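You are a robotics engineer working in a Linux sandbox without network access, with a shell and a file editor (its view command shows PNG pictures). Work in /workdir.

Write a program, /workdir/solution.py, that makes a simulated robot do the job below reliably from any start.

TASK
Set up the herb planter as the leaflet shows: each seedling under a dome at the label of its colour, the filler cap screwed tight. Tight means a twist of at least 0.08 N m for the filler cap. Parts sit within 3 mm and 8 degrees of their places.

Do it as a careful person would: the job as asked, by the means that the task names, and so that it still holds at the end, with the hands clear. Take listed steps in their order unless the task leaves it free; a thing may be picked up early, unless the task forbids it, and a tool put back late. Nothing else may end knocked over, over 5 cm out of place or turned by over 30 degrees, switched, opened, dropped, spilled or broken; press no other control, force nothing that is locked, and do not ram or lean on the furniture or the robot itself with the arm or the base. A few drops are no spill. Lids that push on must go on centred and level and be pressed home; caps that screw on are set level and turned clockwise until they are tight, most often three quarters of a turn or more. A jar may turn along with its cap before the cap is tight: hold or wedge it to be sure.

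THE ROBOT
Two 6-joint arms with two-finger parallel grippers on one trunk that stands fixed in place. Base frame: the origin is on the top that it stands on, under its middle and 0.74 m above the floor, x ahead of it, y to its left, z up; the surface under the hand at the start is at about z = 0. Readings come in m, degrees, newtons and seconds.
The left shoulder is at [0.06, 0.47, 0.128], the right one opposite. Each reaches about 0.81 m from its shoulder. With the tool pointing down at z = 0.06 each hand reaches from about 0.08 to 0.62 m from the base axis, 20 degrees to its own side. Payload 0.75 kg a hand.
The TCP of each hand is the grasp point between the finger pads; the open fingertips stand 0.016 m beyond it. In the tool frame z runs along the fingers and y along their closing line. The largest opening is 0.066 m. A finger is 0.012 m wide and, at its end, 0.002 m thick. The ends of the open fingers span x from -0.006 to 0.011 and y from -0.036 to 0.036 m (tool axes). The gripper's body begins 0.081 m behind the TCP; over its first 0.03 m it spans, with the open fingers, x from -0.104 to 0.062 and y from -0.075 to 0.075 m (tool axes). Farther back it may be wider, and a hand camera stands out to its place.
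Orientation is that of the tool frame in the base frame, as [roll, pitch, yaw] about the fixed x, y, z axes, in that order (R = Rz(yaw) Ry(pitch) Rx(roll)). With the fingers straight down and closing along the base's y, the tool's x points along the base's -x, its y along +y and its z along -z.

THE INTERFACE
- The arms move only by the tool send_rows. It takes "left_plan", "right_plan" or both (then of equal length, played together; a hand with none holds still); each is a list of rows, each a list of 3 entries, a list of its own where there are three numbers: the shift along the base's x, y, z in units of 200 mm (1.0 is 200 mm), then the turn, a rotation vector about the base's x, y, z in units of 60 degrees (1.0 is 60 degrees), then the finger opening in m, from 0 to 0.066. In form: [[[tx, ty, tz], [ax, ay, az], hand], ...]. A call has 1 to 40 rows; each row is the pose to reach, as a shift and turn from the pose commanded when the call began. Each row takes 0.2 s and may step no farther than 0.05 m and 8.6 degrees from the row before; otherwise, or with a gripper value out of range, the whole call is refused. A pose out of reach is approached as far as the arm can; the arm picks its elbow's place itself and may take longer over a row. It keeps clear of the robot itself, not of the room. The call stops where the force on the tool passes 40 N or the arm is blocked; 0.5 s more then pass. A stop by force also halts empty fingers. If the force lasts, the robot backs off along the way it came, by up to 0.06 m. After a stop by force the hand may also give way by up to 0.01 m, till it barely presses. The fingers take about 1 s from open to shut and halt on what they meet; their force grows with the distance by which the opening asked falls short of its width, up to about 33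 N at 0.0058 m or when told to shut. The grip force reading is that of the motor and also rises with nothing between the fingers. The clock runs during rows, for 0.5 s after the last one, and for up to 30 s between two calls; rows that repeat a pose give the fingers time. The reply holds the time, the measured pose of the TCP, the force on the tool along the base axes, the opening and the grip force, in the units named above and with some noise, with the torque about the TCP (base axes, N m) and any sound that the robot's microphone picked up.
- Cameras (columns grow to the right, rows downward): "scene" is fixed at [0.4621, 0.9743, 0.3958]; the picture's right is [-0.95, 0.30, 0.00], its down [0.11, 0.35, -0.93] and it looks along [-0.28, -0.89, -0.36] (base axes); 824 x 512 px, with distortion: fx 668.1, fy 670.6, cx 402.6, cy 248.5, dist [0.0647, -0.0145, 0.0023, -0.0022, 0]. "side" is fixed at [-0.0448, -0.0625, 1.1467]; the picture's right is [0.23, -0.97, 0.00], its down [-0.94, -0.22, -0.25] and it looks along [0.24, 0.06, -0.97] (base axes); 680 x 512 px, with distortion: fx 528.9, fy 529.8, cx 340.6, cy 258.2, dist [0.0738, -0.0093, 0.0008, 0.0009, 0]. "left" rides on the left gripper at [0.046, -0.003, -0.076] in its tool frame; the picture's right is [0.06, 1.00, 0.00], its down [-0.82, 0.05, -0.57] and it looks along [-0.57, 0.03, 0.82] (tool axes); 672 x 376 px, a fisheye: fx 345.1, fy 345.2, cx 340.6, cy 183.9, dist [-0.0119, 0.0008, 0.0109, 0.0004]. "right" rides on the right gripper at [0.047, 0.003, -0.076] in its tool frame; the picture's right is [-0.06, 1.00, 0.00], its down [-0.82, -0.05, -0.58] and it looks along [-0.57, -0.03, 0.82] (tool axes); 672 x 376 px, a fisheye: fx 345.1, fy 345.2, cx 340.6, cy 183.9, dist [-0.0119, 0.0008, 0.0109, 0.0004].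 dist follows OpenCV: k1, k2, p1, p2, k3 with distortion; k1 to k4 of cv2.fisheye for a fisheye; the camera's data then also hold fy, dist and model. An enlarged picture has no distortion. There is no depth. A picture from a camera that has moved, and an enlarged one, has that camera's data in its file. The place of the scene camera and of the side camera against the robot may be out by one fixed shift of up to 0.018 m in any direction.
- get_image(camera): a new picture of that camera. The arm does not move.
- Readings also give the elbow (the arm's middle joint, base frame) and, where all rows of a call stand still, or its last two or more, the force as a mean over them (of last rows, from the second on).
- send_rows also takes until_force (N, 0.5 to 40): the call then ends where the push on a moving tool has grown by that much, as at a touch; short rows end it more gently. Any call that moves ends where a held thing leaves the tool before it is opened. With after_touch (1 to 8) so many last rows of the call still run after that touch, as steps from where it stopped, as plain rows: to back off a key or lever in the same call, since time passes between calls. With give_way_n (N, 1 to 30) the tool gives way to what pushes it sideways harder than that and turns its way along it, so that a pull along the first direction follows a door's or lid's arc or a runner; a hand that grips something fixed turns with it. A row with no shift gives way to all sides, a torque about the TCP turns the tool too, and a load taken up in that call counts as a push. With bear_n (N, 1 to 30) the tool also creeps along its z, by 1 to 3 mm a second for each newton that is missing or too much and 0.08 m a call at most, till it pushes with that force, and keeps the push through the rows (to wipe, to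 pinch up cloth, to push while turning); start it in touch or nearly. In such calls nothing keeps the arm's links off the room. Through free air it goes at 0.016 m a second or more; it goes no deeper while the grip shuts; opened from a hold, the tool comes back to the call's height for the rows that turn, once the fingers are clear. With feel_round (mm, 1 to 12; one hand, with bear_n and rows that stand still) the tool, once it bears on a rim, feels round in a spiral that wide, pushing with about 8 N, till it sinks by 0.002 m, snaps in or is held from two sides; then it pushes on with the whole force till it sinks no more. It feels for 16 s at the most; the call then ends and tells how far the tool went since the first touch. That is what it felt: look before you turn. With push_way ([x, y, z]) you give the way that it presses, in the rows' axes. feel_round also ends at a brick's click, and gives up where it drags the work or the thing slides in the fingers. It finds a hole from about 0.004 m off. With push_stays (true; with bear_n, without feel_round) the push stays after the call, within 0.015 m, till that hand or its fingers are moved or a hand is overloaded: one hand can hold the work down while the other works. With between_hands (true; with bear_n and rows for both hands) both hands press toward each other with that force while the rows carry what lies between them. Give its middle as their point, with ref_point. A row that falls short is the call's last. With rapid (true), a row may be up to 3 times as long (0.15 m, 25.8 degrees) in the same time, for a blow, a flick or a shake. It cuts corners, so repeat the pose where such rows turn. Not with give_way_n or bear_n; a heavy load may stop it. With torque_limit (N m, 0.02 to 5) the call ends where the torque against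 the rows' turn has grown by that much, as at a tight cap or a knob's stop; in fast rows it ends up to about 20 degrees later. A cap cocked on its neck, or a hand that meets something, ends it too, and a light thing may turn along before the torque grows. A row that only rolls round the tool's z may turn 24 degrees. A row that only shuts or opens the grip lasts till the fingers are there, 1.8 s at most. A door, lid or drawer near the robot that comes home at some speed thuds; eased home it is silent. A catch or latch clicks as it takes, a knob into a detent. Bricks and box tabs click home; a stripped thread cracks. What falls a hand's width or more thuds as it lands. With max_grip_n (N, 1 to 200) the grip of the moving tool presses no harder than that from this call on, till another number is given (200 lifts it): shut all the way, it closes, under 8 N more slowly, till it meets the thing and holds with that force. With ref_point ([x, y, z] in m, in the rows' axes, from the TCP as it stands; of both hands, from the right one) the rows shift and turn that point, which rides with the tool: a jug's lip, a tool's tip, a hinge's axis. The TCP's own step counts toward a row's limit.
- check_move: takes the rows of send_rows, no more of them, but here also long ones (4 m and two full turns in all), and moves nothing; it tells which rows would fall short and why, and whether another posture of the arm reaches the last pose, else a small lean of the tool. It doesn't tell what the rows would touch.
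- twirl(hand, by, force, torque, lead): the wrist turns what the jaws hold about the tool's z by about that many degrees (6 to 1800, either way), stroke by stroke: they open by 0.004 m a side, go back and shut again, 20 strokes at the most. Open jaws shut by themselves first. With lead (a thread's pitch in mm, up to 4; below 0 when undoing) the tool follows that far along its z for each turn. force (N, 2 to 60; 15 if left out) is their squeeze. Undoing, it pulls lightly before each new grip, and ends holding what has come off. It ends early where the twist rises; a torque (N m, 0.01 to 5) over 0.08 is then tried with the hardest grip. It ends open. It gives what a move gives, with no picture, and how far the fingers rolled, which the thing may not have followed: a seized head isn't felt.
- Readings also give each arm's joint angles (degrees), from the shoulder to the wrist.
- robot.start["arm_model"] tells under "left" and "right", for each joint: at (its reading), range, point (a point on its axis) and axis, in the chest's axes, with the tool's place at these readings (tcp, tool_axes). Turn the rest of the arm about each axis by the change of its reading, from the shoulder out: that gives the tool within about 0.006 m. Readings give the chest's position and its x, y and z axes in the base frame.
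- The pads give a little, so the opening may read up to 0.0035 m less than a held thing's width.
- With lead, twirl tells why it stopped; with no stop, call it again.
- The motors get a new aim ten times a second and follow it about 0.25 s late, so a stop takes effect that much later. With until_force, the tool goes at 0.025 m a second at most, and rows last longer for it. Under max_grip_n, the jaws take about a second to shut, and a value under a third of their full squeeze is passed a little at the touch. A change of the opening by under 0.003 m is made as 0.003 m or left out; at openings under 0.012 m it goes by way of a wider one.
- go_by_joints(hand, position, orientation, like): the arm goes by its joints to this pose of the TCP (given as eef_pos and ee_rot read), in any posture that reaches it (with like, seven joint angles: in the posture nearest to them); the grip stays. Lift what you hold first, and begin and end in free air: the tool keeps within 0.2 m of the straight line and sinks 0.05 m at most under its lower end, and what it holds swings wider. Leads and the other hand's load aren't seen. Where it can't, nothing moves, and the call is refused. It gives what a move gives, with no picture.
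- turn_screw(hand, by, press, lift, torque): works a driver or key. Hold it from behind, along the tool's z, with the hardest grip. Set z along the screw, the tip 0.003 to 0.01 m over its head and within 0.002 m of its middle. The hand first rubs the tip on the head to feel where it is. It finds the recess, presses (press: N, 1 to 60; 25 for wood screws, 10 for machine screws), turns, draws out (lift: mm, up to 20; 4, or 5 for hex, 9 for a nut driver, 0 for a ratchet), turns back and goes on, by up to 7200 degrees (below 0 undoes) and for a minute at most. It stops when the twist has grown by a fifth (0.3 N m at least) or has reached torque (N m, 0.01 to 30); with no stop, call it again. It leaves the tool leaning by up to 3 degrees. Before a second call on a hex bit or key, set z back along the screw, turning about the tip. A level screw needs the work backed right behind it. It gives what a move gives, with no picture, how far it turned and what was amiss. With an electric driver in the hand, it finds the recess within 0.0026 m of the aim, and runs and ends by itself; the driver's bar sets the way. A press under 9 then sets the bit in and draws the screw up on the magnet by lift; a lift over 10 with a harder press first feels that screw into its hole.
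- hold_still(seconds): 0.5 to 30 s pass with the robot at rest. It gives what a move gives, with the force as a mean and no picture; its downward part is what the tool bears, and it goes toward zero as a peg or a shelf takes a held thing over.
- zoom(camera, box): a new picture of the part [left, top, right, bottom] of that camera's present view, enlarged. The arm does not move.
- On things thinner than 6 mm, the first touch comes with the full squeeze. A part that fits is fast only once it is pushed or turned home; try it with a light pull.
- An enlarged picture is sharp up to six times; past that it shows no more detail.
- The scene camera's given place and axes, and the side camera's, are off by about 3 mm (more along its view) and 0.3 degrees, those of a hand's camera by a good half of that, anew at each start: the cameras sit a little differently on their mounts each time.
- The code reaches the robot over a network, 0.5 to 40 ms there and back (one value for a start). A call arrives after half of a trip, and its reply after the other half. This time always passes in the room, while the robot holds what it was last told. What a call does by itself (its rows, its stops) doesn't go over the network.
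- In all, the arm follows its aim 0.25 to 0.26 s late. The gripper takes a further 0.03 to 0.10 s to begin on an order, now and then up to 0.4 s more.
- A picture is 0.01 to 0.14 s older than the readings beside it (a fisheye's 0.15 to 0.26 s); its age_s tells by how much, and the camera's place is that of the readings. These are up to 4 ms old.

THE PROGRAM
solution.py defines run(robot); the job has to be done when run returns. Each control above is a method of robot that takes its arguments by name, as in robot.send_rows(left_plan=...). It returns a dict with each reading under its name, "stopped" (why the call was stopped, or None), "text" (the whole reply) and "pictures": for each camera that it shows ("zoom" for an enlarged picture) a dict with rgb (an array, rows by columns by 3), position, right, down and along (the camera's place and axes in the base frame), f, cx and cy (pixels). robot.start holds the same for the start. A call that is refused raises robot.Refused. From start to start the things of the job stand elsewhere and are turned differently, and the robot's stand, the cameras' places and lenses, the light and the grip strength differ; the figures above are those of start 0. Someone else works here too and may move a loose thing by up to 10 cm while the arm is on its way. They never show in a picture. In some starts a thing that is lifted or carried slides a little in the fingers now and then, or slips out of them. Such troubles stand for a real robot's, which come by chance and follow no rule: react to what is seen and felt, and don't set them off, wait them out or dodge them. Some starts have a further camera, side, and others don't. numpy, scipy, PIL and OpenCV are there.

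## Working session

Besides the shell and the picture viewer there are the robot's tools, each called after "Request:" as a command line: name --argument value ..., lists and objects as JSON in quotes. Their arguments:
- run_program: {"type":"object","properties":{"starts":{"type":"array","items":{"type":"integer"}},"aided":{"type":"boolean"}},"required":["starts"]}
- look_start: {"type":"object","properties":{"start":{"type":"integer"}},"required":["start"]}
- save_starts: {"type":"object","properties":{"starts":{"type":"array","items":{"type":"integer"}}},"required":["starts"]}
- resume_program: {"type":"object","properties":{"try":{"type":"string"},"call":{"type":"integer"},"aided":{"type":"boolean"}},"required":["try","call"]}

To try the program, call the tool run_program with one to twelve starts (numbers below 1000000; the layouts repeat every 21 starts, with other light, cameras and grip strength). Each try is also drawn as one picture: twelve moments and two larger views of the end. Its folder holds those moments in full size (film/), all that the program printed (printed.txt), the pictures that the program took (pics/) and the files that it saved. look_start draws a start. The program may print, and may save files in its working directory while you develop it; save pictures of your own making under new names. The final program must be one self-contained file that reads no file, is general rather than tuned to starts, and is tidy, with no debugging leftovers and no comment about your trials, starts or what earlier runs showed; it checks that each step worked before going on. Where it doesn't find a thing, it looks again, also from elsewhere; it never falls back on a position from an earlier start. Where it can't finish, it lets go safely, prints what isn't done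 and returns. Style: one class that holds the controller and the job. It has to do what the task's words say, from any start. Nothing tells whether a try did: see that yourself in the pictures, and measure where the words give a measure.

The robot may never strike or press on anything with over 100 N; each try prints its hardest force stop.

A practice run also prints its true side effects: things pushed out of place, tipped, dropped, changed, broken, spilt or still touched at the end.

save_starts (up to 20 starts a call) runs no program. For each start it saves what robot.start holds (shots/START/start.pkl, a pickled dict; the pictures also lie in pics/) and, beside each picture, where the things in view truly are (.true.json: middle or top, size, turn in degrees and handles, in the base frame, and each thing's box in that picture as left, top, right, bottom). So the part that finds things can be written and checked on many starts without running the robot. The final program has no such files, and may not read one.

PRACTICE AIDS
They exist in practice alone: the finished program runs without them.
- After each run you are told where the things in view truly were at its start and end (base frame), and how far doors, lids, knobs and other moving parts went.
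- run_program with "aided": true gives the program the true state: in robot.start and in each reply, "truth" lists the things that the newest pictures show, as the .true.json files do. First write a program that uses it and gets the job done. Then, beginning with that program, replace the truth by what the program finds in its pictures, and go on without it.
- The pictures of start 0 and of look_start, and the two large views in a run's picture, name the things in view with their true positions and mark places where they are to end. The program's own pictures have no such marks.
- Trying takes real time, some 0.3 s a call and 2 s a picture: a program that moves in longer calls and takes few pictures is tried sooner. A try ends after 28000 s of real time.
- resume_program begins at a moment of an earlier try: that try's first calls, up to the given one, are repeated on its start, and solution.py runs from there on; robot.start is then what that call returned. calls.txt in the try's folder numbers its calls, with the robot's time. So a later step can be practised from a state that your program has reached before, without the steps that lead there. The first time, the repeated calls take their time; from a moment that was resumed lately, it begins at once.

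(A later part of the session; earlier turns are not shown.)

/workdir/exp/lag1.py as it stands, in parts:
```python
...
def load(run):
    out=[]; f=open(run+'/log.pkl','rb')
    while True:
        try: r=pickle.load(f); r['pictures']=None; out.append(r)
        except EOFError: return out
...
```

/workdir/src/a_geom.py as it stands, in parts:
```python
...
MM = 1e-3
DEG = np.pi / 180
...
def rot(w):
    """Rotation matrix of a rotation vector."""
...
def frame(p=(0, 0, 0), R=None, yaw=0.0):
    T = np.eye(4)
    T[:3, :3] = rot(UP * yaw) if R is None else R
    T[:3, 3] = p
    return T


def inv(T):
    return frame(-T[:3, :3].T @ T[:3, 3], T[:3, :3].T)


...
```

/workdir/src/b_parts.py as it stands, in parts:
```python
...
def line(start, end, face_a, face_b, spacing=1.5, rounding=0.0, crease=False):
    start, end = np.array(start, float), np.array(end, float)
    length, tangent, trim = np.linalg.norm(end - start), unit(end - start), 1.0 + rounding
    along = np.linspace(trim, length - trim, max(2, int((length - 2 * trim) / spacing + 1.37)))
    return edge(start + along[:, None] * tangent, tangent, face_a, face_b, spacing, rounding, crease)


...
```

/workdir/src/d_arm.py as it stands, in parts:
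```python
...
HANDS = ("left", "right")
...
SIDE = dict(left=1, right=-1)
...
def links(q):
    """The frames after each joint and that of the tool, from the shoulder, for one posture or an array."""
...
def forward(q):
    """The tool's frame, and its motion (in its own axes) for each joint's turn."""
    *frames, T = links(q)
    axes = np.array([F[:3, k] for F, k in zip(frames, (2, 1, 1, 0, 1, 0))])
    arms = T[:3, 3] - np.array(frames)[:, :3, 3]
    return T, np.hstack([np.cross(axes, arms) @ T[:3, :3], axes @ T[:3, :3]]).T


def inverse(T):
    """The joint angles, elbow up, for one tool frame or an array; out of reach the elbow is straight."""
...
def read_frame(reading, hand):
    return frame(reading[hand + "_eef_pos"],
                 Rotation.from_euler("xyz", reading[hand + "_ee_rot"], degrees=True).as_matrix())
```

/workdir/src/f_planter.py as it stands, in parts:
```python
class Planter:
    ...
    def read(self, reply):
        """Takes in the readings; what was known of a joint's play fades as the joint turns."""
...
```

```bash
cd /workdir; for r in 008_start0 008_start4; do echo == $r; sed -n '/STATE cap/,$p' runs/$r/dev.txt | cut -c1-170 | grep  "steer\|travel\|grip\|lower\|TROUB\|cup . *True.*chi *[0-9][0-9]\+\." ; done; grep "grip " runs/008_start0/dev.txt | head -12
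```

```text
== 008_start0
 175   428   439 travel left miss [ 1.01 -0.73  0.99 -0.89 -1.54  1.64] lag [ 1.29 -0.08  1.10 -0.68 -1.26  1.62]
 177   430   442 steer left free miss [ 1.11 -1.11 -1.86] rot [ 0.43 -0.97  0.59] z 69.3 lag [ 1.24 -0.13  1.25 -0.73 -1.75  1.70]
 179   432   446 steer left free miss [ 2.16 -2.63  0.04] rot [ 0.03 -0.57  0.46] z 61.3 lag [ 1.22  0.16  1.00 -0.67 -1.52  1.59]
 180   434   447 steer left touch miss [-0.72 -1.11  0.66] rot [ 0.22 -0.18 -0.45] z 57.3 lag [ 1.07  0.00  0.98 -0.28 -1.54  1.11]
 181   435   448 grip left 0.0000 width 51.6
 182   438   451 steer left free miss [ 2.61  2.71 -2.99] rot [ 0.05  0.52 -1.18] z 106.4 lag [ 1.20 -1.38  0.09 -0.79 -0.99  1.63]
 183   443   455 travel left miss [-0.07 -1.25  0.11 -0.57  0.33 -0.92] lag [ 0.53 -0.56  1.33 -0.62 -1.44  0.71]
 184   444   457 steer left free miss [ 1.03 -3.05  3.29] rot [-0.07 -1.32  0.40] z 148.2 lag [ 0.42 -2.41  1.19 -0.72 -1.40  0.40]
 185   445   458 steer left free miss [ 0.00  0.52 -2.73] rot [-0.09  0.18 -0.30] z 148.2 lag [ 0.41 -2.25  0.54 -0.53 -1.76  0.70]
 186   446   459 steer left free miss [-0.09  1.46  2.98] rot [ 0.12 -0.02 -0.00] z 148.2 lag [ 0.58 -0.31  1.09 -0.65 -1.28  0.59]
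 187   447   460 steer left free miss [-1.78 -0.78  0.99] rot [-0.08 -0.12  0.50] z 148.2 lag [ 0.79 -2.39  0.52 -0.63 -1.21  0.81]
 188   447   462     cup 1   True sh 0.90 len 144 shown 0.84 chi 125.9 d [ 0.25 -0.21 -6.83] [ 0.08 -0.51 -0.01] err [ 4.76  2.71 -0.18] tilt 0.3/0
 189   449   464 steer left free miss [-0.99  0.07  0.24] rot [ 0.02 -0.02 -0.03] z 127.1 lag [ 0.68 -0.43  1.18 -0.65 -1.29  0.66]
 190   450   465 steer left free miss [ 0.11 -0.38 -0.27] rot [ 0.01  0.09 -0.03] z 123.1 lag [ 0.41 -0.29  1.06 -0.64 -1.23  0.56]
 192   452   470 steer left free miss [-0.07 -0.62 -0.02] rot [-0.05  0.05 -0.13] z 120.2 lag [ 0.32 -0.17  0.90 -0.60 -1.15  0.32]
 193   453   471 steer left free miss [-0.28  0.30 -0.11] rot [-0.05 -0.05 -0.14] z 117.7 lag [ 0.28 -0.26  1.04 -0.55 -1.24  0.12]
 194   454   472 steer left touch miss [ 0.02  0.80  0.12] rot [-0.06 -0.23  0.35] z 108.2 lag [ 0.30 -0.53  1.36 -0.49 -1.53  0.47]
 194   454   472 lower cup 1 0.0030 0.0029
 195   456   473 steer left touch miss [-0.18  0.62 -1.37] rot [-0.16 -0.13  0.34] z 104.2 lag [ 0.72 -0.34  1.43 -0.38 -1.69  0.86]
 195   456   473 lower cup 1 -0.0010 0.0004
 196   457   476 steer left touch miss [-0.49  1.24 -2.98] rot [ 0.14  0.27 -0.06] z 101.2 lag [ 0.37 -0.09  1.45 -0.70 -1.55  0.76]
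 196   457   476 lower cup 1 -0.0040 -0.0010
 198   459   479 grip left 0.0660 width 65.8
 199   461   480 steer left free miss [ 0.46 -0.78  0.51] rot [ 0.02  0.23  0.45] z 134.0 lag [ 0.51 -2.11  0.07 -0.50 -0.83  0.66]
 200   462   480 grip left 0.0660 width 65.8
 202   471   488 travel left miss [ 0.47  0.28 -0.00  0.03 -0.53  1.04] lag [ 1.26  0.03  1.04 -0.60 -1.39  1.70]
 204   473   492 steer left free miss [ 0.87 -0.07  0.25] rot [ 0.01 -0.06  0.36] z 69.4 lag [ 1.35  0.14  0.91 -0.59 -1.44  1.71]
 206   475   496 steer left free miss [-0.10 -0.42 -0.74] rot [ 0.04 -0.02 -0.14] z 61.4 lag [ 1.24  0.24  1.01 -0.64 -1.67  1.49]
 207   476   497 steer left touch miss [-0.24  0.74  0.89] rot [ 0.03  0.09  0.84] z 57.4 lag [ 1.00  0.06  0.93 -0.69 -1.32  1.23]
 208   478   498 grip left 0.0000 width 55.1
 208   478   498 TROUBLE cup 2 the cup 2 is not in the grip
 209   480   499 grip left 0.0660 width 66.1
 210   482   501 steer left free miss [-0.90  1.57 -1.57] rot [ 0.04  0.94  0.09] z 95.9 lag [ 1.67 -1.24  0.01 -0.84 -1.03  2.14]
 211   483   502 travel left miss [ 0.29 -0.68 -0.06 -0.24  0.03  0.50] lag [ 1.54  0.15  0.89 -0.88 -1.27  1.99]
 212   483   504     cup 2   True sh 0.97 len 195 shown 0.95 chi 15.5 d [-0.35 -0.77 -0.03] [-0.04 -0.08 -0.01] err [ 2.70  3.11  0.11] tilt 0.0/0
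 213   485   506 steer left free miss [ 0.82 -0.24 -0.36] rot [-0.21 -0.10 -0.07] z 69.4 lag [ 1.29  0.42  0.85 -0.62 -1.49  1.55]
 215   487   510 steer left free miss [ 0.16  1.35  0.78] rot [-0.19  0.10  0.80] z 61.4 lag [ 0.98  0.32  0.75 -0.34 -1.17  1.03]
 216   489   511 steer left touch miss [ 0.25 -0.22 -0.41] rot [ 0.21 -0.21 -0.10] z 57.4 lag [ 1.47  0.27  0.87 -0.57 -1.48  1.75]
 217   490   512 grip left 0.0000 width 48.1
 218   493   514 steer left free miss [-0.01 -0.44 -0.04] rot [ 0.06  0.42  0.03] z 107.3 lag [ 1.36 -0.86 -0.21 -0.72 -0.79  1.57]
 220   504   525 travel left miss [-0.89 -1.53  1.19  0.45 -0.81 -1.61] lag [ 0.09 -0.83  1.72 -0.26 -1.74 -0.05]
 221   505   526 steer left free miss [-2.82  1.27  7.67] rot [ 0.52 -0.88  0.43] z 149.1 lag [ 0.16 -2.84  1.63 -0.52 -1.66  0.37]
 222   506   527 steer left free miss [-1.31 -0.31  6.06] rot [ 0.43 -0.58 -0.46] z 149.1 lag [ 0.07 -2.79  1.49 -0.46 -1.50  0.45]
 223   507   528 steer left free miss [-0.84  1.35 -0.35] rot [ 0.12  0.01 -0.45] z 149.1 lag [ 0.09 -2.97  0.89 -0.57 -1.62 -0.05]
 224   509   529 steer left free miss [ 1.07  0.37 -1.65] rot [-0.09  0.21  0.04] z 149.1 lag [ 0.22 -2.75  1.50 -0.56 -1.49  0.14]
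 226   511   535 steer left free miss [-1.45 -1.03  6.10] rot [ 0.11 -0.99  0.19] z 121.2 lag [ 0.32 -0.76  1.55 -0.26 -1.67  0.22]
 227   512   537 steer left free miss [-0.67 -0.00  0.38] rot [-0.01  0.11  0.09] z 117.2 lag [ 0.02 -2.74  1.46 -0.30 -1.48  0.17]
 228   514   538 steer left free miss [ 1.04  0.31  0.19] rot [-0.21 -0.09 -0.11] z 117.2 lag [ 0.05 -2.75  0.86 -0.33 -1.60  0.09]
 229   515   539 steer left free miss [ 0.24  0.20 -0.32] rot [-0.01  0.11 -0.11] z 117.2 lag [ 0.38 -2.68  0.83 -0.33 -1.55  0.12]
 231   517   543 steer left free miss [ 0.41 -1.30  3.27] rot [ 0.14 -0.23  0.19] z 114.1 lag [ 0.39 -0.61  0.96 -0.38 -1.15  0.34]
 232   518   544 steer left free miss [ 0.31 -1.30  0.96] rot [ 0.24 -0.23  0.19] z 111.6 lag [ 0.42 -0.62  0.64 -0.48 -1.26  0.36]
 233   519   545 steer left touch miss [-0.50  0.94 -2.04] rot [ 0.03  0.17  0.18] z 102.1 lag [ 0.42 -0.59  1.33 -0.57 -1.52  0.60]
 233   519   545 lower cup 2 0.0030 0.0050
 234   521   547 steer left free miss [-0.80  0.86  0.98] rot [-0.06  0.39  0.16] z 149.1 lag [ 0.38 -2.73  0.42 -0.57 -1.02  0.50]
 234   521   547 TROUBLE cup 2 the cup 2 does not go home
== 008_start4
 176   423   412 travel right miss [ 0.24 -0.79  1.21 -0.56 -1.32 -0.50] lag [ 0.02 -2.02  0.83 -0.73 -1.15 -0.48]
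 177   428   415 travel left miss [ 0.15  0.43 -1.01  0.19  0.00 -0.06] lag [-0.54  1.35 -0.14  0.58 -0.61 -0.59]
 179   430   418 steer left free miss [ 1.59 -2.10  0.72] rot [ 0.22 -0.18  0.32] z 69.2 lag [-0.33  1.58 -0.23  0.64 -0.53 -0.51]
 181   432   420 steer left free miss [-0.02 -0.06  0.38] rot [ 0.16 -0.31  0.39] z 61.3 lag [-0.25  1.33 -0.06  0.45 -0.75 -0.08]
 182   433   421 steer left touch miss [ 0.11 -0.05  0.16] rot [ 0.05 -0.00 -0.28] z 57.3 lag [-0.21  1.32 -0.10  0.41 -0.72 -0.31]
 183   434   422 grip left 0.0000 width 49.5
 184   437   424 steer left free miss [-2.68  3.37 -1.95] rot [-0.04  0.50 -0.17] z 106.7 lag [-0.49 -0.62 -0.49  0.53 -0.24 -0.64]
 186   447   434 travel left miss [ 0.47 -2.91  3.84 -0.63 -3.00  0.18] lag [-0.02 -1.85  3.15  0.00 -3.79 -0.46]
 187   448   435 steer left free miss [  0.00   1.72  12.37] rot [-1.43  1.61  0.01] z 149.0 lag [ 0.34 -4.13  3.73 -0.43 -3.83  0.22]
 188   450   436 steer left free miss [-0.61  1.70 10.88] rot [-0.74  1.69 -0.37] z 149.0 lag [ 0.19 -4.40  4.03 -0.04 -4.09 -0.39]
 189   451   438 steer left free miss [-0.43  0.85  7.47] rot [-0.44  0.80  0.03] z 149.0 lag [-0.09 -3.63  2.64  0.14 -3.18 -0.45]
 190   452   439 steer left free miss [-0.45  1.84  4.66] rot [-0.34  0.40  0.04] z 149.0 lag [-0.08 -4.19  3.62  0.08 -3.83 -0.42]
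 192   455   443 steer left free miss [-0.27  1.55  1.77] rot [ 0.05 -0.14 -0.13] z 121.5 lag [ 0.21 -3.96  3.18 -0.09 -3.63 -0.55]
 193   456   444 steer left free miss [ 0.14  0.08  0.43] rot [ 0.08 -0.14  0.16] z 117.5 lag [ 0.21 -3.81  2.81 -0.10 -3.26 -0.34]
 195   458   447 steer left free miss [-1.74  5.20  2.19] rot [ 0.22 -0.23  0.22] z 114.3 lag [ 0.10 -0.88  2.16 -0.00 -3.58 -0.36]
 196   459   449 steer left free miss [-0.15  1.03 -0.80] rot [ 0.28 -0.34  0.02] z 111.8 lag [-0.09 -3.65  2.65  0.12 -3.13 -0.33]
 197   460   452 steer left touch miss [-0.05  0.69  3.31] rot [-0.15  0.05 -0.18] z 102.3 lag [-0.04 -0.53  2.73 -0.00 -2.99 -0.39]
 197   460   452 lower cup 1 0.0030 -0.0003
 198   461   453 steer left touch miss [ 0.44  0.20 -0.87] rot [ 0.10 -0.25  0.02] z 98.3 lag [ 0.28 -3.42  2.34 -0.09 -2.82 -0.21]
 198   461   453 lower cup 1 -0.0010 -0.0001
 199   462   455 steer left touch miss [-0.06  0.21 -3.37] rot [ 0.30 -0.56  0.02] z 95.3 lag [ 0.23  0.46  2.10 -0.09 -2.57 -0.31]
 199   462   455 lower cup 1 -0.0040 -0.0006
 201   465   458 grip left 0.0660 width 66.0
 202   466   459 steer left free miss [ 1.15 -3.98 -7.68] rot [-0.81  1.00  0.51] z 129.4 lag [-0.00 -3.83  2.68 -0.05 -3.15 -0.04]
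 203   467   459 grip left 0.0660 width 66.0
 206   478   467 travel left miss [-0.78  1.96 -3.39  0.79  2.84 -0.51] lag [-0.58  1.82 -0.14  0.90 -0.89 -0.83]
 208   480   470 steer left free miss [-2.22  0.73  0.51] rot [-0.29  2.39  0.59] z 69.2 lag [-0.59  1.69 -0.68  0.94 -0.55 -0.95]
 210   481   472 steer left free miss [ 0.75 -4.68  0.21] rot [ 0.17 -0.44 -0.20] z 61.2 lag [-0.55  1.59 -0.48  0.76 -0.46 -0.99]
 211   482   473 steer left touch miss [-0.32  4.77  0.99] rot [-0.12  1.57  0.22] z 57.2 lag [-0.27  1.58 -0.70  0.59 -0.71 -0.67]
 212   484   474 grip left 0.0000 width 55.3
 212   484   474 TROUBLE cup 2 the cup 2 is not in the grip
 213   486   476 grip left 0.0660 width 66.0
 214   488   477 steer left free miss [  1.14   1.37 -13.71] rot [-0.17  3.23  0.01] z 96.0 lag [-0.20 -0.06 -0.70  0.54 -0.18 -0.50]
 215   489   478 travel left miss [ 0.17 -0.02 -2.67 -0.02  1.38 -0.22] lag [-0.23  1.57 -0.02  0.75 -0.87 -0.75]
 217   491   480 steer left free miss [-0.19  2.17  0.74] rot [ 0.04  0.49 -0.07] z 69.2 lag [-0.12  1.44 -0.69  0.67 -1.03 -0.91]
 218   491   481     cup 2   True sh 0.96 len 184 shown 0.95 chi 14.8 d [-0.20 -0.96  1.03] [-0.18 -0.01  0.00] err [-0.32  0.81 -0.12] tilt 0.0/0
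 219   492   482 steer left free miss [  2.89 -12.74   8.49] rot [ 0.15 -1.67  0.20] z 61.2 lag [-0.06  1.59 -0.18  0.45 -0.70 -0.42]
 220   494   483 steer left touch miss [-0.35 -1.09  0.98] rot [-0.13 -0.25  0.10] z 57.2 lag [-0.30  1.48 -0.81  0.62 -0.72 -0.64]
 221   496   485 grip left 0.0000 width 55.1
 221   496   485 TROUBLE cup 2 the cup 2 is not in the grip
 222   498   486 grip left 0.0660 width 66.0
 223   499   487 steer left free miss [ -0.18   1.82 -11.81] rot [-0.08  2.46 -0.08] z 96.4 lag [-0.10 -0.25 -0.52  0.43 -0.34 -0.67]
  51   145   151 grip right 0.0000 width 6.7
  71   175   185 grip right 0.0298 width 29.9
  73   179   188 grip right 0.0660 width 65.8
  82   202   211 grip left 0.0000 width 25.5
 102   230   247 grip left 0.0480 width 48.4
 104   233   249 grip left 0.0660 width 66.1
 113   259   278 grip right 0.0000 width 33.3
 128   281   305 grip right 0.0552 width 55.4
 130   284   307 grip right 0.0660 width 66.1
 141   313   334 grip left 0.0000 width 33.1
 161   343   371 grip left 0.0552 width 55.1
 163   346   373 grip left 0.0660 width 66.1
```

```bash
cd /workdir; python3 -c "import matplotlib; print(matplotlib.__version__)"; python3 - <<'E'
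import pickle
f=open('runs/008_start0/log.pkl','rb'); L=[]
while True:
    try: r=pickle.load(f); r['pictures']=None; L.append(r)
    except EOFError: break
print(L[66]['text']); print(L[66]['args'])
for r in L:
    if r['control']=='twirl': print(r['text'])
print(L[0]['arm_model'])
E
```

```text
t: 169.0
left_eef_pos: [0.2772, 0.4351, 0.3018]
left_ee_rot: [-178.8, 0.9, 179.0]
left_contact_force: [-0.1, -0.1, 0.5]
left_mean force: [0.16, -0.17, -0.01]
left_ft_torque: [0.02, 0.01, 0.02]
left_grip_width: 0.0661
left_grasp_force: 0.1
left_joint angles: [8.1, -25.2, 0.0, 100.4, 1.1, 103.7, 7.4]
left_elbow: [-0.013, 0.4802, 0.425]
right_eef_pos: [0.2589, -0.0617, 0.1241]
right_ee_rot: [-179.5, -3.4, -108.5]
right_contact_force: [1.9, 2.6, 5.3]
right_mean force: [2.3, 4.17, 6.19]
right_ft_torque: [-0.15, 0.18, 0.05]
right_grip_width: 0.0067
right_grasp_force: 27.2
right_joint angles: [64.5, 22.9, 0.0, 78.2, -1.0, 82.3, -6.9]
right_elbow: [0.134, -0.3149, 0.3811]
right joints allow a turn about the tool's z of: [180.0, -160.0]
chest position: [-0.0, -0.0001, 0.1279]
chest axes: [[1.0, 0.0, 0.0], [0.0, 1.0, 0.0], [0.0, 0.0, 1.0]]
{'right_plan': [[[-0.004353737181599093, -0.004396180916801107, -0.020278413087342906], [-0.007979338829476629, -0.004236759562201927, 0.0028687358162954747], 0.0], [[-0.004353737181599093, -0.004396180916801107, -0.020278413087342906], [-0.007979338829476629, -0.004236759562201927, 0.0028687358162954747], 0.0], [[-0.004353737181599093, -0.004396180916801107, -0.020278413087342906], [-0.007979338829476629, -0.004236759562201927, 0.0028687358162954747], 0.0]]}
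t: 412.8
left_eef_pos: [0.2664, 0.1954, 0.0955]
left_ee_rot: [-179.1, 0.0, -22.6]
left_contact_force: [0.7, 0.1, 2.9]
left_mean force: [1.16, 0.04, 2.88]
left_ft_torque: [0.27, 0.11, 0.05]
left_grip_width: 0.0661
left_grasp_force: 0.1
left_joint angles: [53.5, 2.9, 0.0, 112.7, -0.8, 64.8, -148.8]
left_elbow: [0.1039, 0.41, 0.425]
right_eef_pos: [0.2669, -0.4477, 0.3079]
right_ee_rot: [-178.3, -1.7, 179.0]
right_contact_force: [0.4, 0.1, 0.3]
right_mean force: [0.3, -0.18, 0.12]
right_ft_torque: [-0.03, 0.0, 0.0]
right_grip_width: 0.0661
right_grasp_force: 0.0
right_joint angles: [7.5, -25.2, 0.0, 99.2, -1.5, 107.9, 8.1]
right_elbow: [-0.0131, -0.4801, 0.4249]
chest position: [-0.0, -0.0001, 0.1279]
chest axes: [[1.0, 0.0, 0.0], [0.0, 1.0, 0.0], [0.0, 0.0, 1.0]]
fingers rolled: 211.0
strokes: 4
{'left': {'at': [7.75, -13.09, 0.0, 87.82, -0.06, 105.87, 7.64], 'range': [[-175.0, 175.0], [-104.0, 70.0], [0.0, 0.0], [2.0, 178.0], [-175.0, 175.0], [-105.0, 126.0], [-175.0, 175.0]], 'point': [[0.06, 0.47, -0.048], [0.06, 0.47, 0.0], [0.06, 0.47, 0.0], [0.0502, 0.4713, 0.3057], [0.2413, 0.4453, 0.3584], [0.3369, 0.4323, 0.3848], [0.3358, 0.4326, 0.28]], 'axis': [[0.0, 0.0, -1.0], [0.1349, 0.9909, 0.0], [0.0, 0.0, 0.0], [0.1349, 0.9909, 0.0], [-0.9559, 0.1301, -0.2634], [0.1346, 0.9909, 0.0009], [0.0102, -0.0023, 0.9999]], 'slides': [False, False, False, False, False, False, False], 'tcp': [0.3349, 0.4328, 0.185], 'tool_axes': [[-1.0, 0.0008, 0.0094], [0.0008, 1.0, 0.0023], [-0.0094, 0.0023, -1.0]]}, 'right': {'at': [0.1, -3.86, 0.0, 99.11, -0.1, 85.48, 0.01], 'range': [[-175.0, 175.0], [-104.0, 70.0], [0.0, 0.0], [2.0, 178.0], [-175.0, 175.0], [-105.0, 126.0], [-175.0, 175.0]], 'point': [[0.06, -0.47, -0.048], [0.06, -0.47, 0.0], [0.06, -0.47, 0.0], [0.0992, -0.4699, 0.3034], [0.2984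, -0.4696, 0.2851], [0.3979, -0.4694, 0.2759], [0.3966, -0.4696, 0.1712]], 'axis': [[0.0, 0.0, 1.0], [-0.0017, 1.0, 0.0], [0.0, 0.0, 0.0], [-0.0017, 1.0, 0.0], [0.9958, 0.0017, -0.0915], [-0.0019, 1.0, -0.0017], [-0.0127, -0.0017, -0.9999]], 'slides': [False, False, False, False, False, False, False], 'tcp': [0.3955, -0.4698, 0.0762], 'tool_axes': [[-0.9999, -0.001, 0.0119], [-0.001, 1.0, -0.0017], [-0.0119, -0.0017, -0.9999]]}}Traceback (most recent call last):
  File "<string>", line 1, in <module>
    import matplotlib; print(matplotlib.__version__)
    ^^^^^^^^^^^^^^^^^
ModuleNotFoundError: No module named 'matplotlib'
```

```bash
cd /workdir; cat > exp/plot.py <<'E'
import cv2,numpy as np
def scatter(panels,out,w=420,h=330,cols=3):
    ims=[]
    for title,sets in panels:
        im=np.full((h,w,3),255,np.uint8); X=np.concatenate([s[0] for s in sets]); Y=np.concatenate([s[1] for s in sets])
        x0,x1,y0,y1=X.min(),X.max()+1e-9,*np.percentile(Y,[0.5,99.5]); m=.08*(y1-y0); y0-=m; y1+=m
        P=lambda x,y:(int(45+(x-x0)/(x1-x0)*(w-55)),int(h-25-(y-y0)/(y1-y0+1e-9)*(h-45)))
        for lo,hi,ax in((x0,x1,0),(y0,y1,1)):
            st=10**np.floor(np.log10((hi-lo+1e-9)/3)); st*=5 if (hi-lo)/st>20 else 2 if (hi-lo)/st>9 else 1
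            for v in np.arange(np.ceil(lo/st),hi/st)*st:
                a,b=(P(v,y0),P(v,y1)) if ax==0 else (P(x0,v),P(x1,v)); cv2.line(im,a,b,(160,)*3 if abs(v)<1e-9 else (228,)*3,1)
                cv2.putText(im,'%g'%round(v,6),(a[0]-10,h-8) if ax==0 else (2,a[1]+4),0,.36,(0,0,0),1)
        for x,y,c in sets:
            for a,b in zip(x,y): cv2.circle(im,P(a,b),2,c,-1)
        cv2.putText(im,title,(50,14),0,.45,(0,0,0),1); ims.append(im)
    while len(ims)%cols: ims.append(np.full((h,w,3),255,np.uint8))
    cv2.imwrite(out,np.vstack([np.hstack(ims[i:i+cols]) for i in range(0,len(ims),cols)]))
E
cat > exp/lag2.py <<'E'
exec(open('/workdir/exp/lag1.py').read().split("if __name__")[0])
L=load('runs/008_start0')
for r in L[20:120]:
    if 'left_eef_pos' in r and r['control']=='send_rows':
        h='left'; q=inverse(inv(frame([.06,.47,.128]))@read_frame(r,h))/DEG
        print(r['n'],'%.1f'%r['t'],'L' if 'left_plan' in r['args'] else ' ',q,np.array(r.get('left_mean force',r['left_contact_force'])),np.array(r['left_ft_torque']))
E
python3 exp/lag2.py | cut -c1-150
```

```text
21 68.7 L [ 23.38 -23.76 106.13  -2.98  93.05  24.44] [ 10.50   3.80   8.40] [-0.15  0.18  0.03]
23 74.5 L [ -8.29 -24.88 101.37  -1.01 103.28  -7.52] [-0.70  1.40 -9.40] [-0.11 -0.35 -0.03]
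24 82.7   [ -8.38 -24.97 100.99  -0.95 103.35  -7.60] [ 2.40  0.10 -2.80] [-0.08 -0.16 -0.04]
25 85.7   [ -8.39 -25.03 100.96  -0.94 103.35  -7.51] [ 3.10  0.30 -1.50] [-0.07 -0.14 -0.08]
27 88.2   [ -8.33 -25.10 100.89  -0.95 103.58  -7.56] [-2.00 -1.50 -8.60] [ 0.02 -0.36  0.06]
29 93.1   [ -8.23 -25.16 100.78  -1.03 103.54  -7.47] [-1.50 -1.40 -4.90] [ 0.02 -0.23  0.06]
31 96.7   [ -8.20 -25.12 100.65  -1.03 103.63  -7.45] [ 1.50 -0.40 -2.10] [ 0.04 -0.20  0.06]
33 103.0   [ -8.16 -25.15 100.57  -1.02 103.64  -7.40] [-0.40 -0.50 -1.70] [ 0.05 -0.13  0.06]
35 108.3   [ -8.13 -25.14 100.53  -1.02 103.68  -7.37] [ 0.60 -0.50 -0.30] [ 0.05 -0.04  0.01]
37 113.2   [ -8.15 -25.22 100.57  -1.01 103.62  -7.49] [-0.30 -0.60  0.00] [ 0.05 -0.05  0.01]
39 122.4   [ -8.06 -25.22 100.53  -1.11 103.64  -7.42] [ 1.60 -0.80  0.70] [ 0.05 -0.03  0.03]
40 123.5   [ -8.06 -25.23 100.54  -1.11 103.65  -7.42] [ 0.10  1.00 -0.60] [ 0.01 -0.01  0.01]
42 128.9   [ -8.14 -25.23 100.48  -1.11 103.70  -7.51] [ 0.70  0.10  0.00] [ 0.00  0.00  0.02]
44 132.5   [ -8.14 -25.23 100.48  -1.11 103.70  -7.40] [ 0.50 -1.20  0.00] [-0.01  0.00  0.05]
45 139.5   [ -8.14 -25.24 100.47  -1.11 103.73  -7.41] [ 0.30 -0.90  0.30] [ 0.04 -0.05  0.02]
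47 141.1   [ -8.14 -25.24 100.47  -1.11 103.73  -7.41] [ 0.21 -0.03  0.41] [ 0.02  0.01  0.00]
49 142.5   [ -8.14 -25.24 100.47  -1.11 103.73  -7.41] [ 0.24 -0.05  0.32] [ 0.00 -0.05  0.02]
50 143.7   [ -8.14 -25.24 100.47  -1.11 103.73  -7.41] [ 0.02 -0.56 -0.06] [-0.04  0.01  0.03]
51 145.4   [ -8.14 -25.24 100.47  -1.11 103.73  -7.41] [ 0.33 -0.20  0.22] [-0.02  0.00  0.01]
52 148.5   [ -8.14 -25.24 100.47  -1.11 103.73  -7.41] [ 0.60 -0.26 -0.11] [ 0.02  0.03  0.03]
53 154.5   [ -8.14 -25.24 100.45  -1.11 103.75  -7.41] [ 0.40 -0.30  0.90] [ 0.03  0.00  0.05]
54 155.6   [ -8.14 -25.24 100.45  -1.11 103.75  -7.41] [ 0.38 -0.19 -0.07] [ 0.00  0.02  0.03]
55 156.8   [ -8.14 -25.24 100.45  -1.11 103.75  -7.41] [ 0.32 -0.16 -0.09] [ 0.01  0.03  0.01]
56 157.9   [ -8.15 -25.26 100.46  -1.11 103.75  -7.41] [ 0.40  0.07  0.09] [-0.03  0.02 -0.01]
57 159.0   [ -8.15 -25.26 100.46  -1.11 103.75  -7.41] [ 0.58  0.04 -0.15] [ 0.01 -0.02  0.01]
59 161.7   [ -8.15 -25.26 100.46  -1.11 103.75  -7.41] [ 0.05 -0.05  0.09] [-0.03 -0.01  0.03]
60 162.9   [ -8.15 -25.26 100.46  -1.11 103.75  -7.41] [-0.12 -0.14  0.08] [ 0.01  0.01 -0.01]
61 164.0   [ -8.15 -25.26 100.46  -1.11 103.75  -7.41] [ 0.18  0.17 -0.12] [ 0.00  0.02 -0.01]
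62 165.1   [ -8.15 -25.26 100.46  -1.11 103.75  -7.41] [ 0.03 -0.03  0.34] [-0.02 -0.01 -0.01]
63 166.2   [ -8.15 -25.26 100.46  -1.11 103.75  -7.41] [ 0.29 -0.12 -0.01] [ 0.02  0.00  0.03]
65 167.9   [ -8.15 -25.26 100.46  -1.11 103.75  -7.41] [ 0.25  0.28  0.04] [ 0.06 -0.02  0.05]
66 169.0   [ -8.15 -25.26 100.46  -1.11 103.75  -7.41] [ 0.16 -0.17 -0.01] [ 0.02  0.01  0.02]
67 170.3   [ -8.15 -25.26 100.46  -1.11 103.75  -7.41] [ 0.30 -0.41 -0.06] [ 0.00 -0.01 -0.05]
68 171.9   [ -8.15 -25.26 100.46  -1.11 103.75  -7.41] [ 0.09 -0.16  0.25] [ 0.03 -0.01  0.02]
69 173.0   [ -8.15 -25.26 100.46  -1.11 103.75  -7.41] [ 0.15 -0.04 -0.05] [-0.01  0.00  0.01]
70 173.7   [ -8.15 -25.26 100.46  -1.11 103.75  -7.41] [-0.80  0.90 -0.20] [-0.02  0.01  0.02]
71 175.1   [ -8.15 -25.26 100.46  -1.11 103.75  -7.41] [ 0.49  0.04  0.12] [ 0.01 -0.03  0.00]
72 177.2   [ -8.15 -25.26 100.46  -1.11 103.75  -7.41] [-0.11  0.14  0.13] [ 0.00  0.03  0.00]
73 178.9   [ -8.15 -25.26 100.46  -1.11 103.75  -7.41] [ 0.05 -0.09  0.03] [ 0.02  0.02  0.01]
75 186.9   [ -8.15 -25.25 100.44  -1.11 103.77  -7.41] [ 0.20  0.70  0.40] [ 0.01 -0.03  0.03]
76 195.5 L [-47.41  43.41  52.39  -1.15  84.74  44.11] [-18.00  20.90  -3.70] [-0.23 -0.21  0.02]
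78 197.6 L [-47.87  44.35  56.40  -0.50  79.16  43.33] [ 4.92 -4.71  5.74] [ 0.17  0.30 -0.05]
80 199.0 L [-47.87  45.12  56.41  -0.29  78.60  43.68] [ 1.14 -2.35  5.32] [ 0.20  0.24  0.02]
81 200.1 L [-47.77  45.46  56.78  -0.65  77.82  43.67] [-0.14 -0.76  4.26] [-0.07 -0.18 -0.07]
82 201.5 L [-47.74  45.49  56.73  -0.65  77.83  43.70] [ 0.23 -0.92  6.10] [ 0.34  0.00  0.01]
83 203.6 L [-47.72  45.45  51.63  -0.62  85.31  43.72] [ -4.20   4.57 -10.72] [-0.23 -0.35  0.00]
84 209.9 L [-63.25  19.95  79.81  -0.61  80.02  31.26] [ 10.50 -19.90   0.50] [ 0.22  0.14  0.01]
85 211.0 L [-63.15  19.38  80.25  -0.58  80.01  31.65] [  9.25 -20.20   0.67] [ 0.11  0.05  0.07]
86 212.2 L [-63.27  18.91  80.93  -0.19  80.04  31.56] [ 10.41 -19.08   0.27] [-0.03 -0.02 -0.01]
87 213.3 L [-63.27  18.84  81.05  -0.42  80.00  31.10] [  8.21 -16.16  -1.26] [-0.05 -0.19 -0.04]
89 215.0 L [-63.09  19.24  82.59  -0.72  78.36  31.36] [ 1.13 -2.99  3.79] [ 0.13  0.00  0.02]
90 216.1 L [-63.10  19.88  82.60  -0.68  78.16  31.34] [-2.83  5.31  0.07] [ 0.06  0.03  0.03]
91 217.3 L [-63.08  19.81  82.51  -0.68  78.31  31.36] [ -0.10   0.43 -10.22] [-0.24 -0.13 -0.01]
92 218.4 L [-63.07  19.64  82.53  -0.30  78.12  31.39] [ 2.52 -4.00 -7.58] [ 0.23  0.15 -0.04]
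93 219.5 L [-63.10  19.85  82.44  -0.38  78.06  31.38] [-3.11  7.02 -1.87] [ 0.15 -0.08 -0.03]
95 220.9 L [-63.15  19.92  82.72  -0.86  77.52  31.34] [ 2.01 -3.18  4.13] [ 0.15  0.06  0.03]
96 222.1 L [-63.11  20.09  83.05  -0.47  77.25  31.40] [ 1.39 -4.13  4.58] [ 0.27  0.16  0.03]
97 223.2 L [-63.08  20.29  84.21  -0.48  75.90  31.34] [ 1.10 -4.04  4.69] [ 0.21  0.15  0.02]
98 224.5 L [-63.23  21.12  85.76  -0.39  73.46  31.28] [ 2.44 -3.17  4.28] [ 0.19  0.13 -0.02]
99 225.7 L [-63.18  21.24  86.32  -0.54  72.75  31.28] [ 2.32 -6.20  8.48] [ 0.49  0.20  0.03]
100 226.8 L [-63.22  21.20  86.37  -0.45  72.68  31.21] [ 0.30 -2.09 11.42] [ 0.56  0.17  0.02]
101 227.5 L [-63.23  21.21  86.34  -0.45  72.71  31.31] [ 3.90 -8.10 -0.90] [ 0.20  0.12  0.04]
102 229.7 L [-63.22  21.20  86.37  -0.45  72.68  31.31] [ 0.51 -0.54  1.12] [ 0.18  0.13  0.02]
103 231.8 L [-63.23  18.62  80.54  -0.44  80.52  31.24] [-0.86  1.89 -8.72] [-0.36 -0.08 -0.03]
104 233.1 L [-63.23  18.65  80.13  -0.44  80.90  31.24] [-1.27  2.68 -8.83] [-0.33 -0.06  0.01]
106 247.3 L [ -8.40 -25.83 100.03  -0.02 104.28  -7.00] [10.20 -3.40  8.80] [ 0.01 -0.28 -0.02]
107 252.8   [ -8.30 -25.99 100.23  -0.04 104.45  -7.01] [ 7.20 -2.80  4.80] [ 0.03 -0.16  0.04]
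109 254.7   [ -8.29 -26.03 100.28  -0.04 104.44  -7.09] [ 6.38 -2.46  4.09] [ 0.03 -0.15  0.03]
111 256.0   [ -8.29 -26.05 100.29  -0.04 104.44  -7.10] [ 6.20 -2.08  3.44] [ 0.03 -0.14 -0.02]
112 257.2   [ -8.27 -26.07 100.31  -0.04 104.45  -7.08] [ 5.55 -1.96  3.37] [-0.01 -0.10  0.00]
113 258.9   [ -8.20 -26.12 100.30  -0.04 104.50  -7.01] [ 5.48 -1.80  2.81] [ 0.03 -0.17  0.01]
114 260.6   [ -8.20 -26.14 100.32  -0.04 104.51  -7.01] [ 5.02 -1.44  2.42] [ 0.02 -0.12  0.03]
115 267.4   [ -8.16 -26.21 100.35  -0.04 104.55  -6.97] [ 4.10 -1.00  0.60] [ 0.00 -0.07  0.01]
116 268.6   [ -8.19 -26.22 100.39  -0.04 104.51  -7.00] [ 3.65 -1.07  1.19] [ 0.02 -0.08  0.02]
117 269.7   [ -8.19 -26.22 100.39  -0.04 104.51  -7.00] [ 3.49 -1.21  1.33] [ 0.03 -0.07  0.01]
119 271.7   [ -8.19 -26.23 100.38  -0.04 104.53  -7.00] [ 3.45 -1.06  0.87] [-0.03 -0.06  0.02]
```

```bash
cd /workdir; cat > exp/lag3.py <<'E'
exec(open('/workdir/exp/lag1.py').read().split("if __name__")[0]); exec(open('/workdir/exp/plot.py').read())
def torques(q,F,M):
    T,J=forward(q); R=T[:3,:3]; return J.T@np.r_[R.T@F,R.T@M]
def levers(q):
    """gravity levers about each joint of unit masses at elbow, wrist, tcp"""
    fr=links(q); axes=np.array([F[:3,k] for F,k in zip(fr,(2,1,1,0,1,0))]); P=np.array(fr)[:6,:3,3]; out=[]
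    for p,n in((fr[2][:3,3],2),(fr[4][:3,3],3),(fr[6][:3,3],6)):
        l=np.cross(axes,p-P)[:,2]; l[n:]=0; out.append(l)
    return np.array(out)
def segments(run):
    L=load(run); segs=[]
    for h in HANDS:
        S=frame([.06,.47*SIDE[h],.128]); T=None; rows=[]
        for r in L:
            if 'left_eef_pos' not in r: continue
            now=inv(S)@read_frame(r,h); q=inverse(now); mine=h+'_plan' in r['args']; path=None
            if T is None or (r['control']=='twirl' and r['args']['hand']==h) or (r.get('stopped') and mine):
                if rows: segs.append((run,h,rows))
                T=now; rows=[]; qp=q
            elif mine:
                P=r['args'][h+'_plan']; path=np.array([T]+[frame(T[:3,3]+np.array(a)*.2,rot(np.array(b)*60*DEG)@T[:3,:3]) for a,b,c in P]); T=path[-1]
            mean=r.get(h+'_mean force')
            rows.append(dict(n=r['n'],t=r['t'],T=T,path=path,q=q,q0=qp,mine=mine,mean=mean is not None,F=np.array(mean or r[h+'_contact_force']),M=np.array(r[h+'_ft_torque']),Fi=np.array(r[h+'_contact_force']),width=r[h+'_grip_width'],gf=r[h+'_grasp_force'])); qp=q
        segs.append((run,h,rows))
    return segs
if __name__=='__main__':
  panels=[[] for j in range(6)]
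  for run in sys.argv[1:]:
    for _,h,R in segments(run):
        R=[r for r in R if r['gf']<3]
        R=[r for k,r in enumerate(R) if r['mine'] or k==0 or np.abs(r['q']-r['q0']).max()>.05*DEG]
        if len(R)<25: continue
        T=np.array([r['T'] for r in R]); q=np.array([r['q'] for r in R]); tau=np.array([torques(r['q'],r['Fi'],r['M']) for r in R]); lev=np.array([levers(a) for a in q])
        def lags(x):
            T2=T.copy(); T2[:,:3,3]+=x[:3]*MM; T2[:,:3,:3]=T[:,:3,:3]@rot(x[3:6]*DEG); return (inverse(T2)-q)/DEG
        def sag(x): 
            s=np.zeros((len(R),6)); s[:,1]=lev[:,:,1]@x[12:15]; s[:,2]=lev[:,1:,2]@x[15:17]; s[:,3]=lev[:,2,3]*x[17]; s[:,4]=lev[:,2,4]*x[18]; return s
        def res(x): return (lags(x)-tau*x[6:12]-sag(x)).ravel()
        o=least_squares(lambda x:np.r_[res(x),x[12:]*.01],np.zeros(19),loss='soft_l1',f_scale=.1); x=o.x; e=res(x).reshape(-1,6)
        print(run,h,R[0]['n'],len(R),'offset',x[:6],'rpy',Rotation.from_matrix(T[0,:3,:3]@rot(x[3:6]*DEG)).as_euler('xyz',degrees=True),'\n   deg/Nm',x[6:12],'sag',x[12:],'rms',np.sqrt((e**2).mean(0)))
        c=tuple(int(v) for v in np.random.randint(0,220,3))
        for j in range(6): panels[j].append((tau[:,j],(lags(x)-sag(x))[:,j],c))
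  scatter([(str(j),p) for j,p in enumerate(panels)],'tmp/lag.png')
E
python3 exp/lag3.py runs/008_start0 runs/008_start4 runs/008_start9
```

```text
runs/008_start0 left 0 51 offset [-1.42 -0.08  3.16  0.07 -0.58  0.07] rpy [ 179.97    0.08  179.93] 
   deg/Nm [-0.15 -0.05 -0.11 -0.11  0.00 -0.64] sag [-4.02  7.81 -5.17  6.44 -6.03  3.44  8.37] rms [ 0.16  0.59  0.21  0.12  0.19  0.20]
runs/008_start0 right 0 57 offset [ 0.95 -0.13  5.27  0.02 -0.92  0.06] rpy [-179.88    0.22 -179.95] 
   deg/Nm [-0.08  0.24 -0.09 -0.04 -0.01 -4.28] sag [ 0.12 -2.24  5.43  5.10 -3.55  3.66  3.67] rms [ 0.19  0.69  0.15  0.13  0.15  0.20]
runs/008_start4 left 0 67 offset [-0.28  0.48  6.39  0.62 -0.80 -0.01] rpy [-179.78    0.40 -179.99] 
   deg/Nm [-0.10 -0.28 -0.08  0.04 -0.09 -1.99] sag [-2.24  0.78  0.91 -0.43  1.86  3.04 -2.57] rms [ 0.14  0.54  0.18  0.14  0.24  0.22]
runs/008_start4 right 0 59 offset [-0.52  0.39  5.75 -0.00 -0.93  0.01] rpy [-179.90    0.43  179.99] 
   deg/Nm [-0.12 -0.29 -0.10 -0.06 -0.03  0.36] sag [-2.70  3.19 -0.51 -4.99  6.00  3.27 -2.17] rms [ 0.15  0.76  0.19  0.16  0.23  0.19]
runs/008_start9 right 0 37 offset [-0.59 -1.10 11.47 -1.17 -0.79  0.03] rpy [ 179.43    0.29  179.97] 
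   deg/Nm [-0.09 -0.23 -0.11  0.09 -0.06 -1.48] sag [ 0.08 -9.50 11.60  0.88  0.37  3.06  2.03] rms [ 0.13  0.55  0.19  0.17  0.22  0.18]
```

View /workdir/tmp/lag.png

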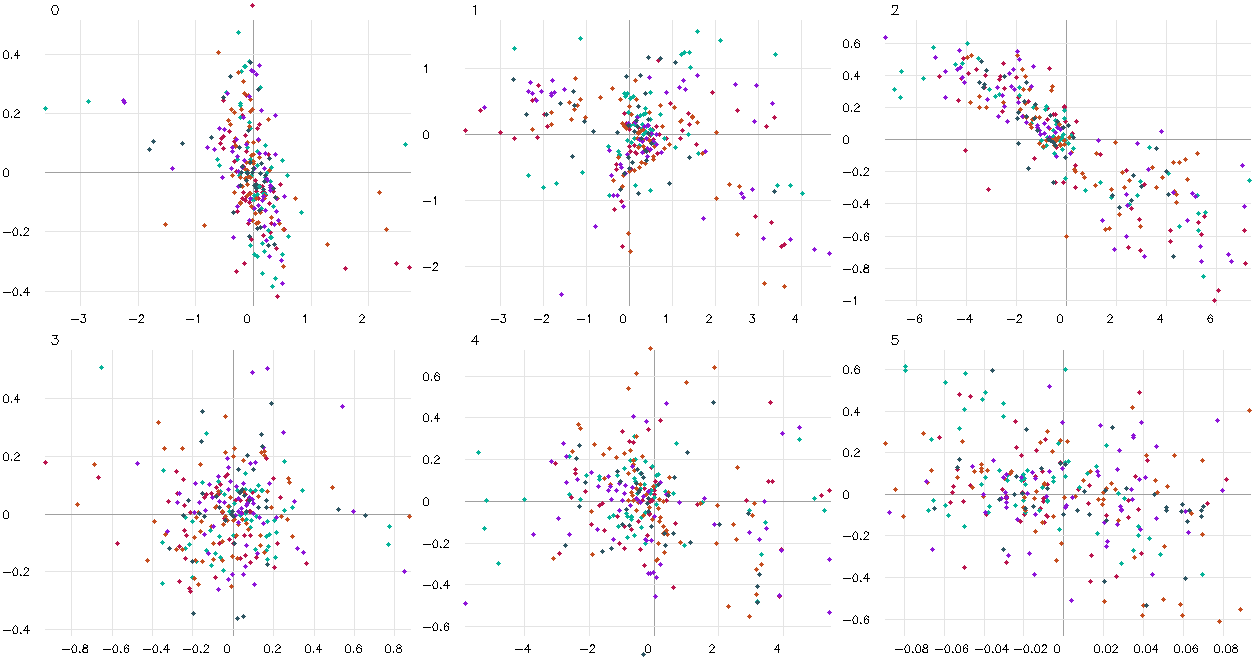

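```bash
cd /workdir; cat > exp/lag4.py <<'E'
exec(open('/workdir/exp/lag3.py').read().split("if __name__=='__main__':\n  panels")[0])
def jac(q):
    T,J=forward(q); R=T[:3,:3]; return R@J[:3],R@J[3:]
for run in sys.argv[1:]:
  for _,h,R in segments(run):
    R=[r for r in R if r['gf']<3]
    R=[r for k,r in enumerate(R) if r['mine'] or k==0 or np.abs(r['q']-r['q0']).max()>.05*DEG]
    if len(R)<35: continue
    T=np.array([r['T'] for r in R]); q=np.array([r['q'] for r in R]); lev=np.array([levers(a) for a in q]); F=np.array([r['Fi'] for r in R]); M=np.array([r['M'] for r in R])
    Jv,Jw=map(np.array,zip(*[jac(a) for a in q])); J=np.concatenate([Jv,Jw],1)
    def lags(x):
        T2=T.copy(); T2[:,:3,3]+=x[:3]*MM; T2[:,:3,:3]=T[:,:3,:3]@rot(x[3:6]*DEG); return (inverse(T2)-q)/DEG
    def sag(x): 
        s=np.zeros((len(R),6)); s[:,1]=lev[:,:,1]@x[12:15]; s[:,2]=lev[:,1:,2]@x[15:17]; s[:,3]=lev[:,2,3]*x[17]; s[:,4]=lev[:,2,4]*x[18]; return s
    tr=lambda A:np.swapaxes(A,1,2)
    for name,A in(('pinv',np.linalg.pinv(tr(Jv))),('first3',np.concatenate([np.linalg.inv(tr(Jv[:,:,:3])),np.zeros((len(R),3,3))],2)),('full',np.linalg.inv(tr(J))[:,:3])):
        def res(x): return (F+np.einsum('nij,nj->ni',A,(lags(x)-sag(x))*x[6:12])).ravel()
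        o=least_squares(lambda x:np.r_[res(x),x[12:]*.1,x[3:6]*.1],np.r_[0,0,5,0,-.5,0,3,3,3,1,1,.3,np.zeros(7)],loss='soft_l1',f_scale=1); x=o.x; e=res(x).reshape(-1,3)
        print(run,h,name,len(R),'offset',x[:6],'Nm/deg',x[6:12],'sag',x[12:],'rms',np.sqrt((e**2).mean(0)),F.std(0))
E
python3 exp/lag4.py runs/008_start0 runs/008_start4
```

```text
runs/008_start0 left pinv 51 offset [ 0.74 -3.13  7.37 -0.06 -1.08 -0.01] Nm/deg [-0.44  2.56  9.71 -1.06  6.51  0.30] sag [ -0.51   8.96  -5.93   6.75  -2.95 -28.57  16.67] rms [ 2.77  2.45  3.07] [ 6.06  7.63  6.30]
runs/008_start0 left first3 51 offset [-2.23 -0.04  3.60  0.31 -0.52 -0.00] Nm/deg [  0.65   2.19   4.75 -29.99 -14.91  30.57] sag [-3.08  7.76 -5.02  3.55 -3.08  0.00  0.00] rms [ 3.03  3.48  4.78] [ 6.06  7.63  6.30]
runs/008_start0 left full 51 offset [-2.82  0.70  3.66  0.27 -0.72 -0.11] Nm/deg [ 0.62  2.25  3.36 -3.72 -1.26 -0.40] sag [ 0.33  2.76  0.65 -2.99  2.44 -0.56  1.03] rms [ 2.85  3.59  2.36] [ 6.06  7.63  6.30]
runs/008_start0 right pinv 57 offset [ 0.07 -0.51  5.56 -0.65 -0.88 -0.00] Nm/deg [  1.93   2.17  11.11   1.99   5.03 -47.34] sag [ 0.80  4.43 -2.07  4.54 -3.29 20.15  2.92] rms [ 4.37  3.18  3.84] [ 8.20  7.40  5.17]
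runs/008_start0 right first3 57 offset [ 0.54 -0.50  5.81 -0.16 -0.76  0.01] Nm/deg [   0.35    0.90    7.00 -350.67   22.21    0.74] sag [ 0.10  8.27 -7.88  5.14 -3.11  0.00  0.00] rms [ 4.32  2.87  3.54] [ 8.20  7.40  5.17]
runs/008_start0 right full 57 offset [-0.59 -0.12  6.95 -0.01 -0.60 -0.28] Nm/deg [ 0.70  2.01  4.33 15.77 -2.65  0.05] sag [ 5.47 -1.53 -0.28 -0.18  1.34  4.20  3.36] rms [ 2.47  2.12  2.19] [ 8.20  7.40  5.17]
runs/008_start4 left pinv 67 offset [ 0.28 -1.55  8.24  0.74 -0.73 -0.01] Nm/deg [    -0.09      1.49      8.47     -1.15      5.08 254415.26] sag [ -0.53   4.57  -0.60   3.09   0.08 -10.10   3.87] rms [ 1.70  2.79  2.70] [ 4.49  5.18  4.88]
runs/008_start4 left first3 67 offset [ 0.19 -1.21  8.84  0.85 -0.49  0.01] Nm/deg [     0.15      2.01      4.28 -21017.74  -3229.11   2963.55] sag [  0.87  10.76 -10.51   6.82  -2.33   0.00   0.00] rms [ 2.03  2.36  3.66] [ 4.49  5.18  4.88]
runs/008_start4 left full 67 offset [-0.29 -0.05  8.35  0.71 -0.66 -0.08] Nm/deg [ 1.23  2.56  3.77 -4.19 -0.19 -0.29] sag [ 3.16  3.73 -2.60  4.69 -1.66  2.73 -0.85] rms [ 1.23  1.97  1.77] [ 4.49  5.18  4.88]
runs/008_start4 right pinv 59 offset [-0.50  0.31  4.92  0.15 -1.23  0.00] Nm/deg [   3.05    2.03   11.68    3.92    5.79  100.75] sag [ 2.28  9.15 -9.31 -7.06  7.46  6.14 -8.16] rms [ 3.07  3.73  2.79] [ 7.57  7.95  6.12]
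runs/008_start4 right first3 59 offset [-0.02  0.66  4.07  0.02 -1.00  0.00] Nm/deg [  0.06   2.10   5.41  -4.53 -40.82  91.92] sag [ -2.98  18.35 -15.70   2.61  -2.22   0.00   0.00] rms [ 2.65  3.27  4.55] [ 7.57  7.95  6.12]
runs/008_start4 right full 59 offset [-1.93 -0.12  5.38  0.13 -1.06  0.05] Nm/deg [ 1.18  2.13  3.60 -3.44 -0.68 -1.00] sag [ 1.51  6.97 -3.99 -3.78  3.59  0.56 -1.83] rms [ 2.05  2.99  1.80] [ 7.57  7.95  6.12]
```

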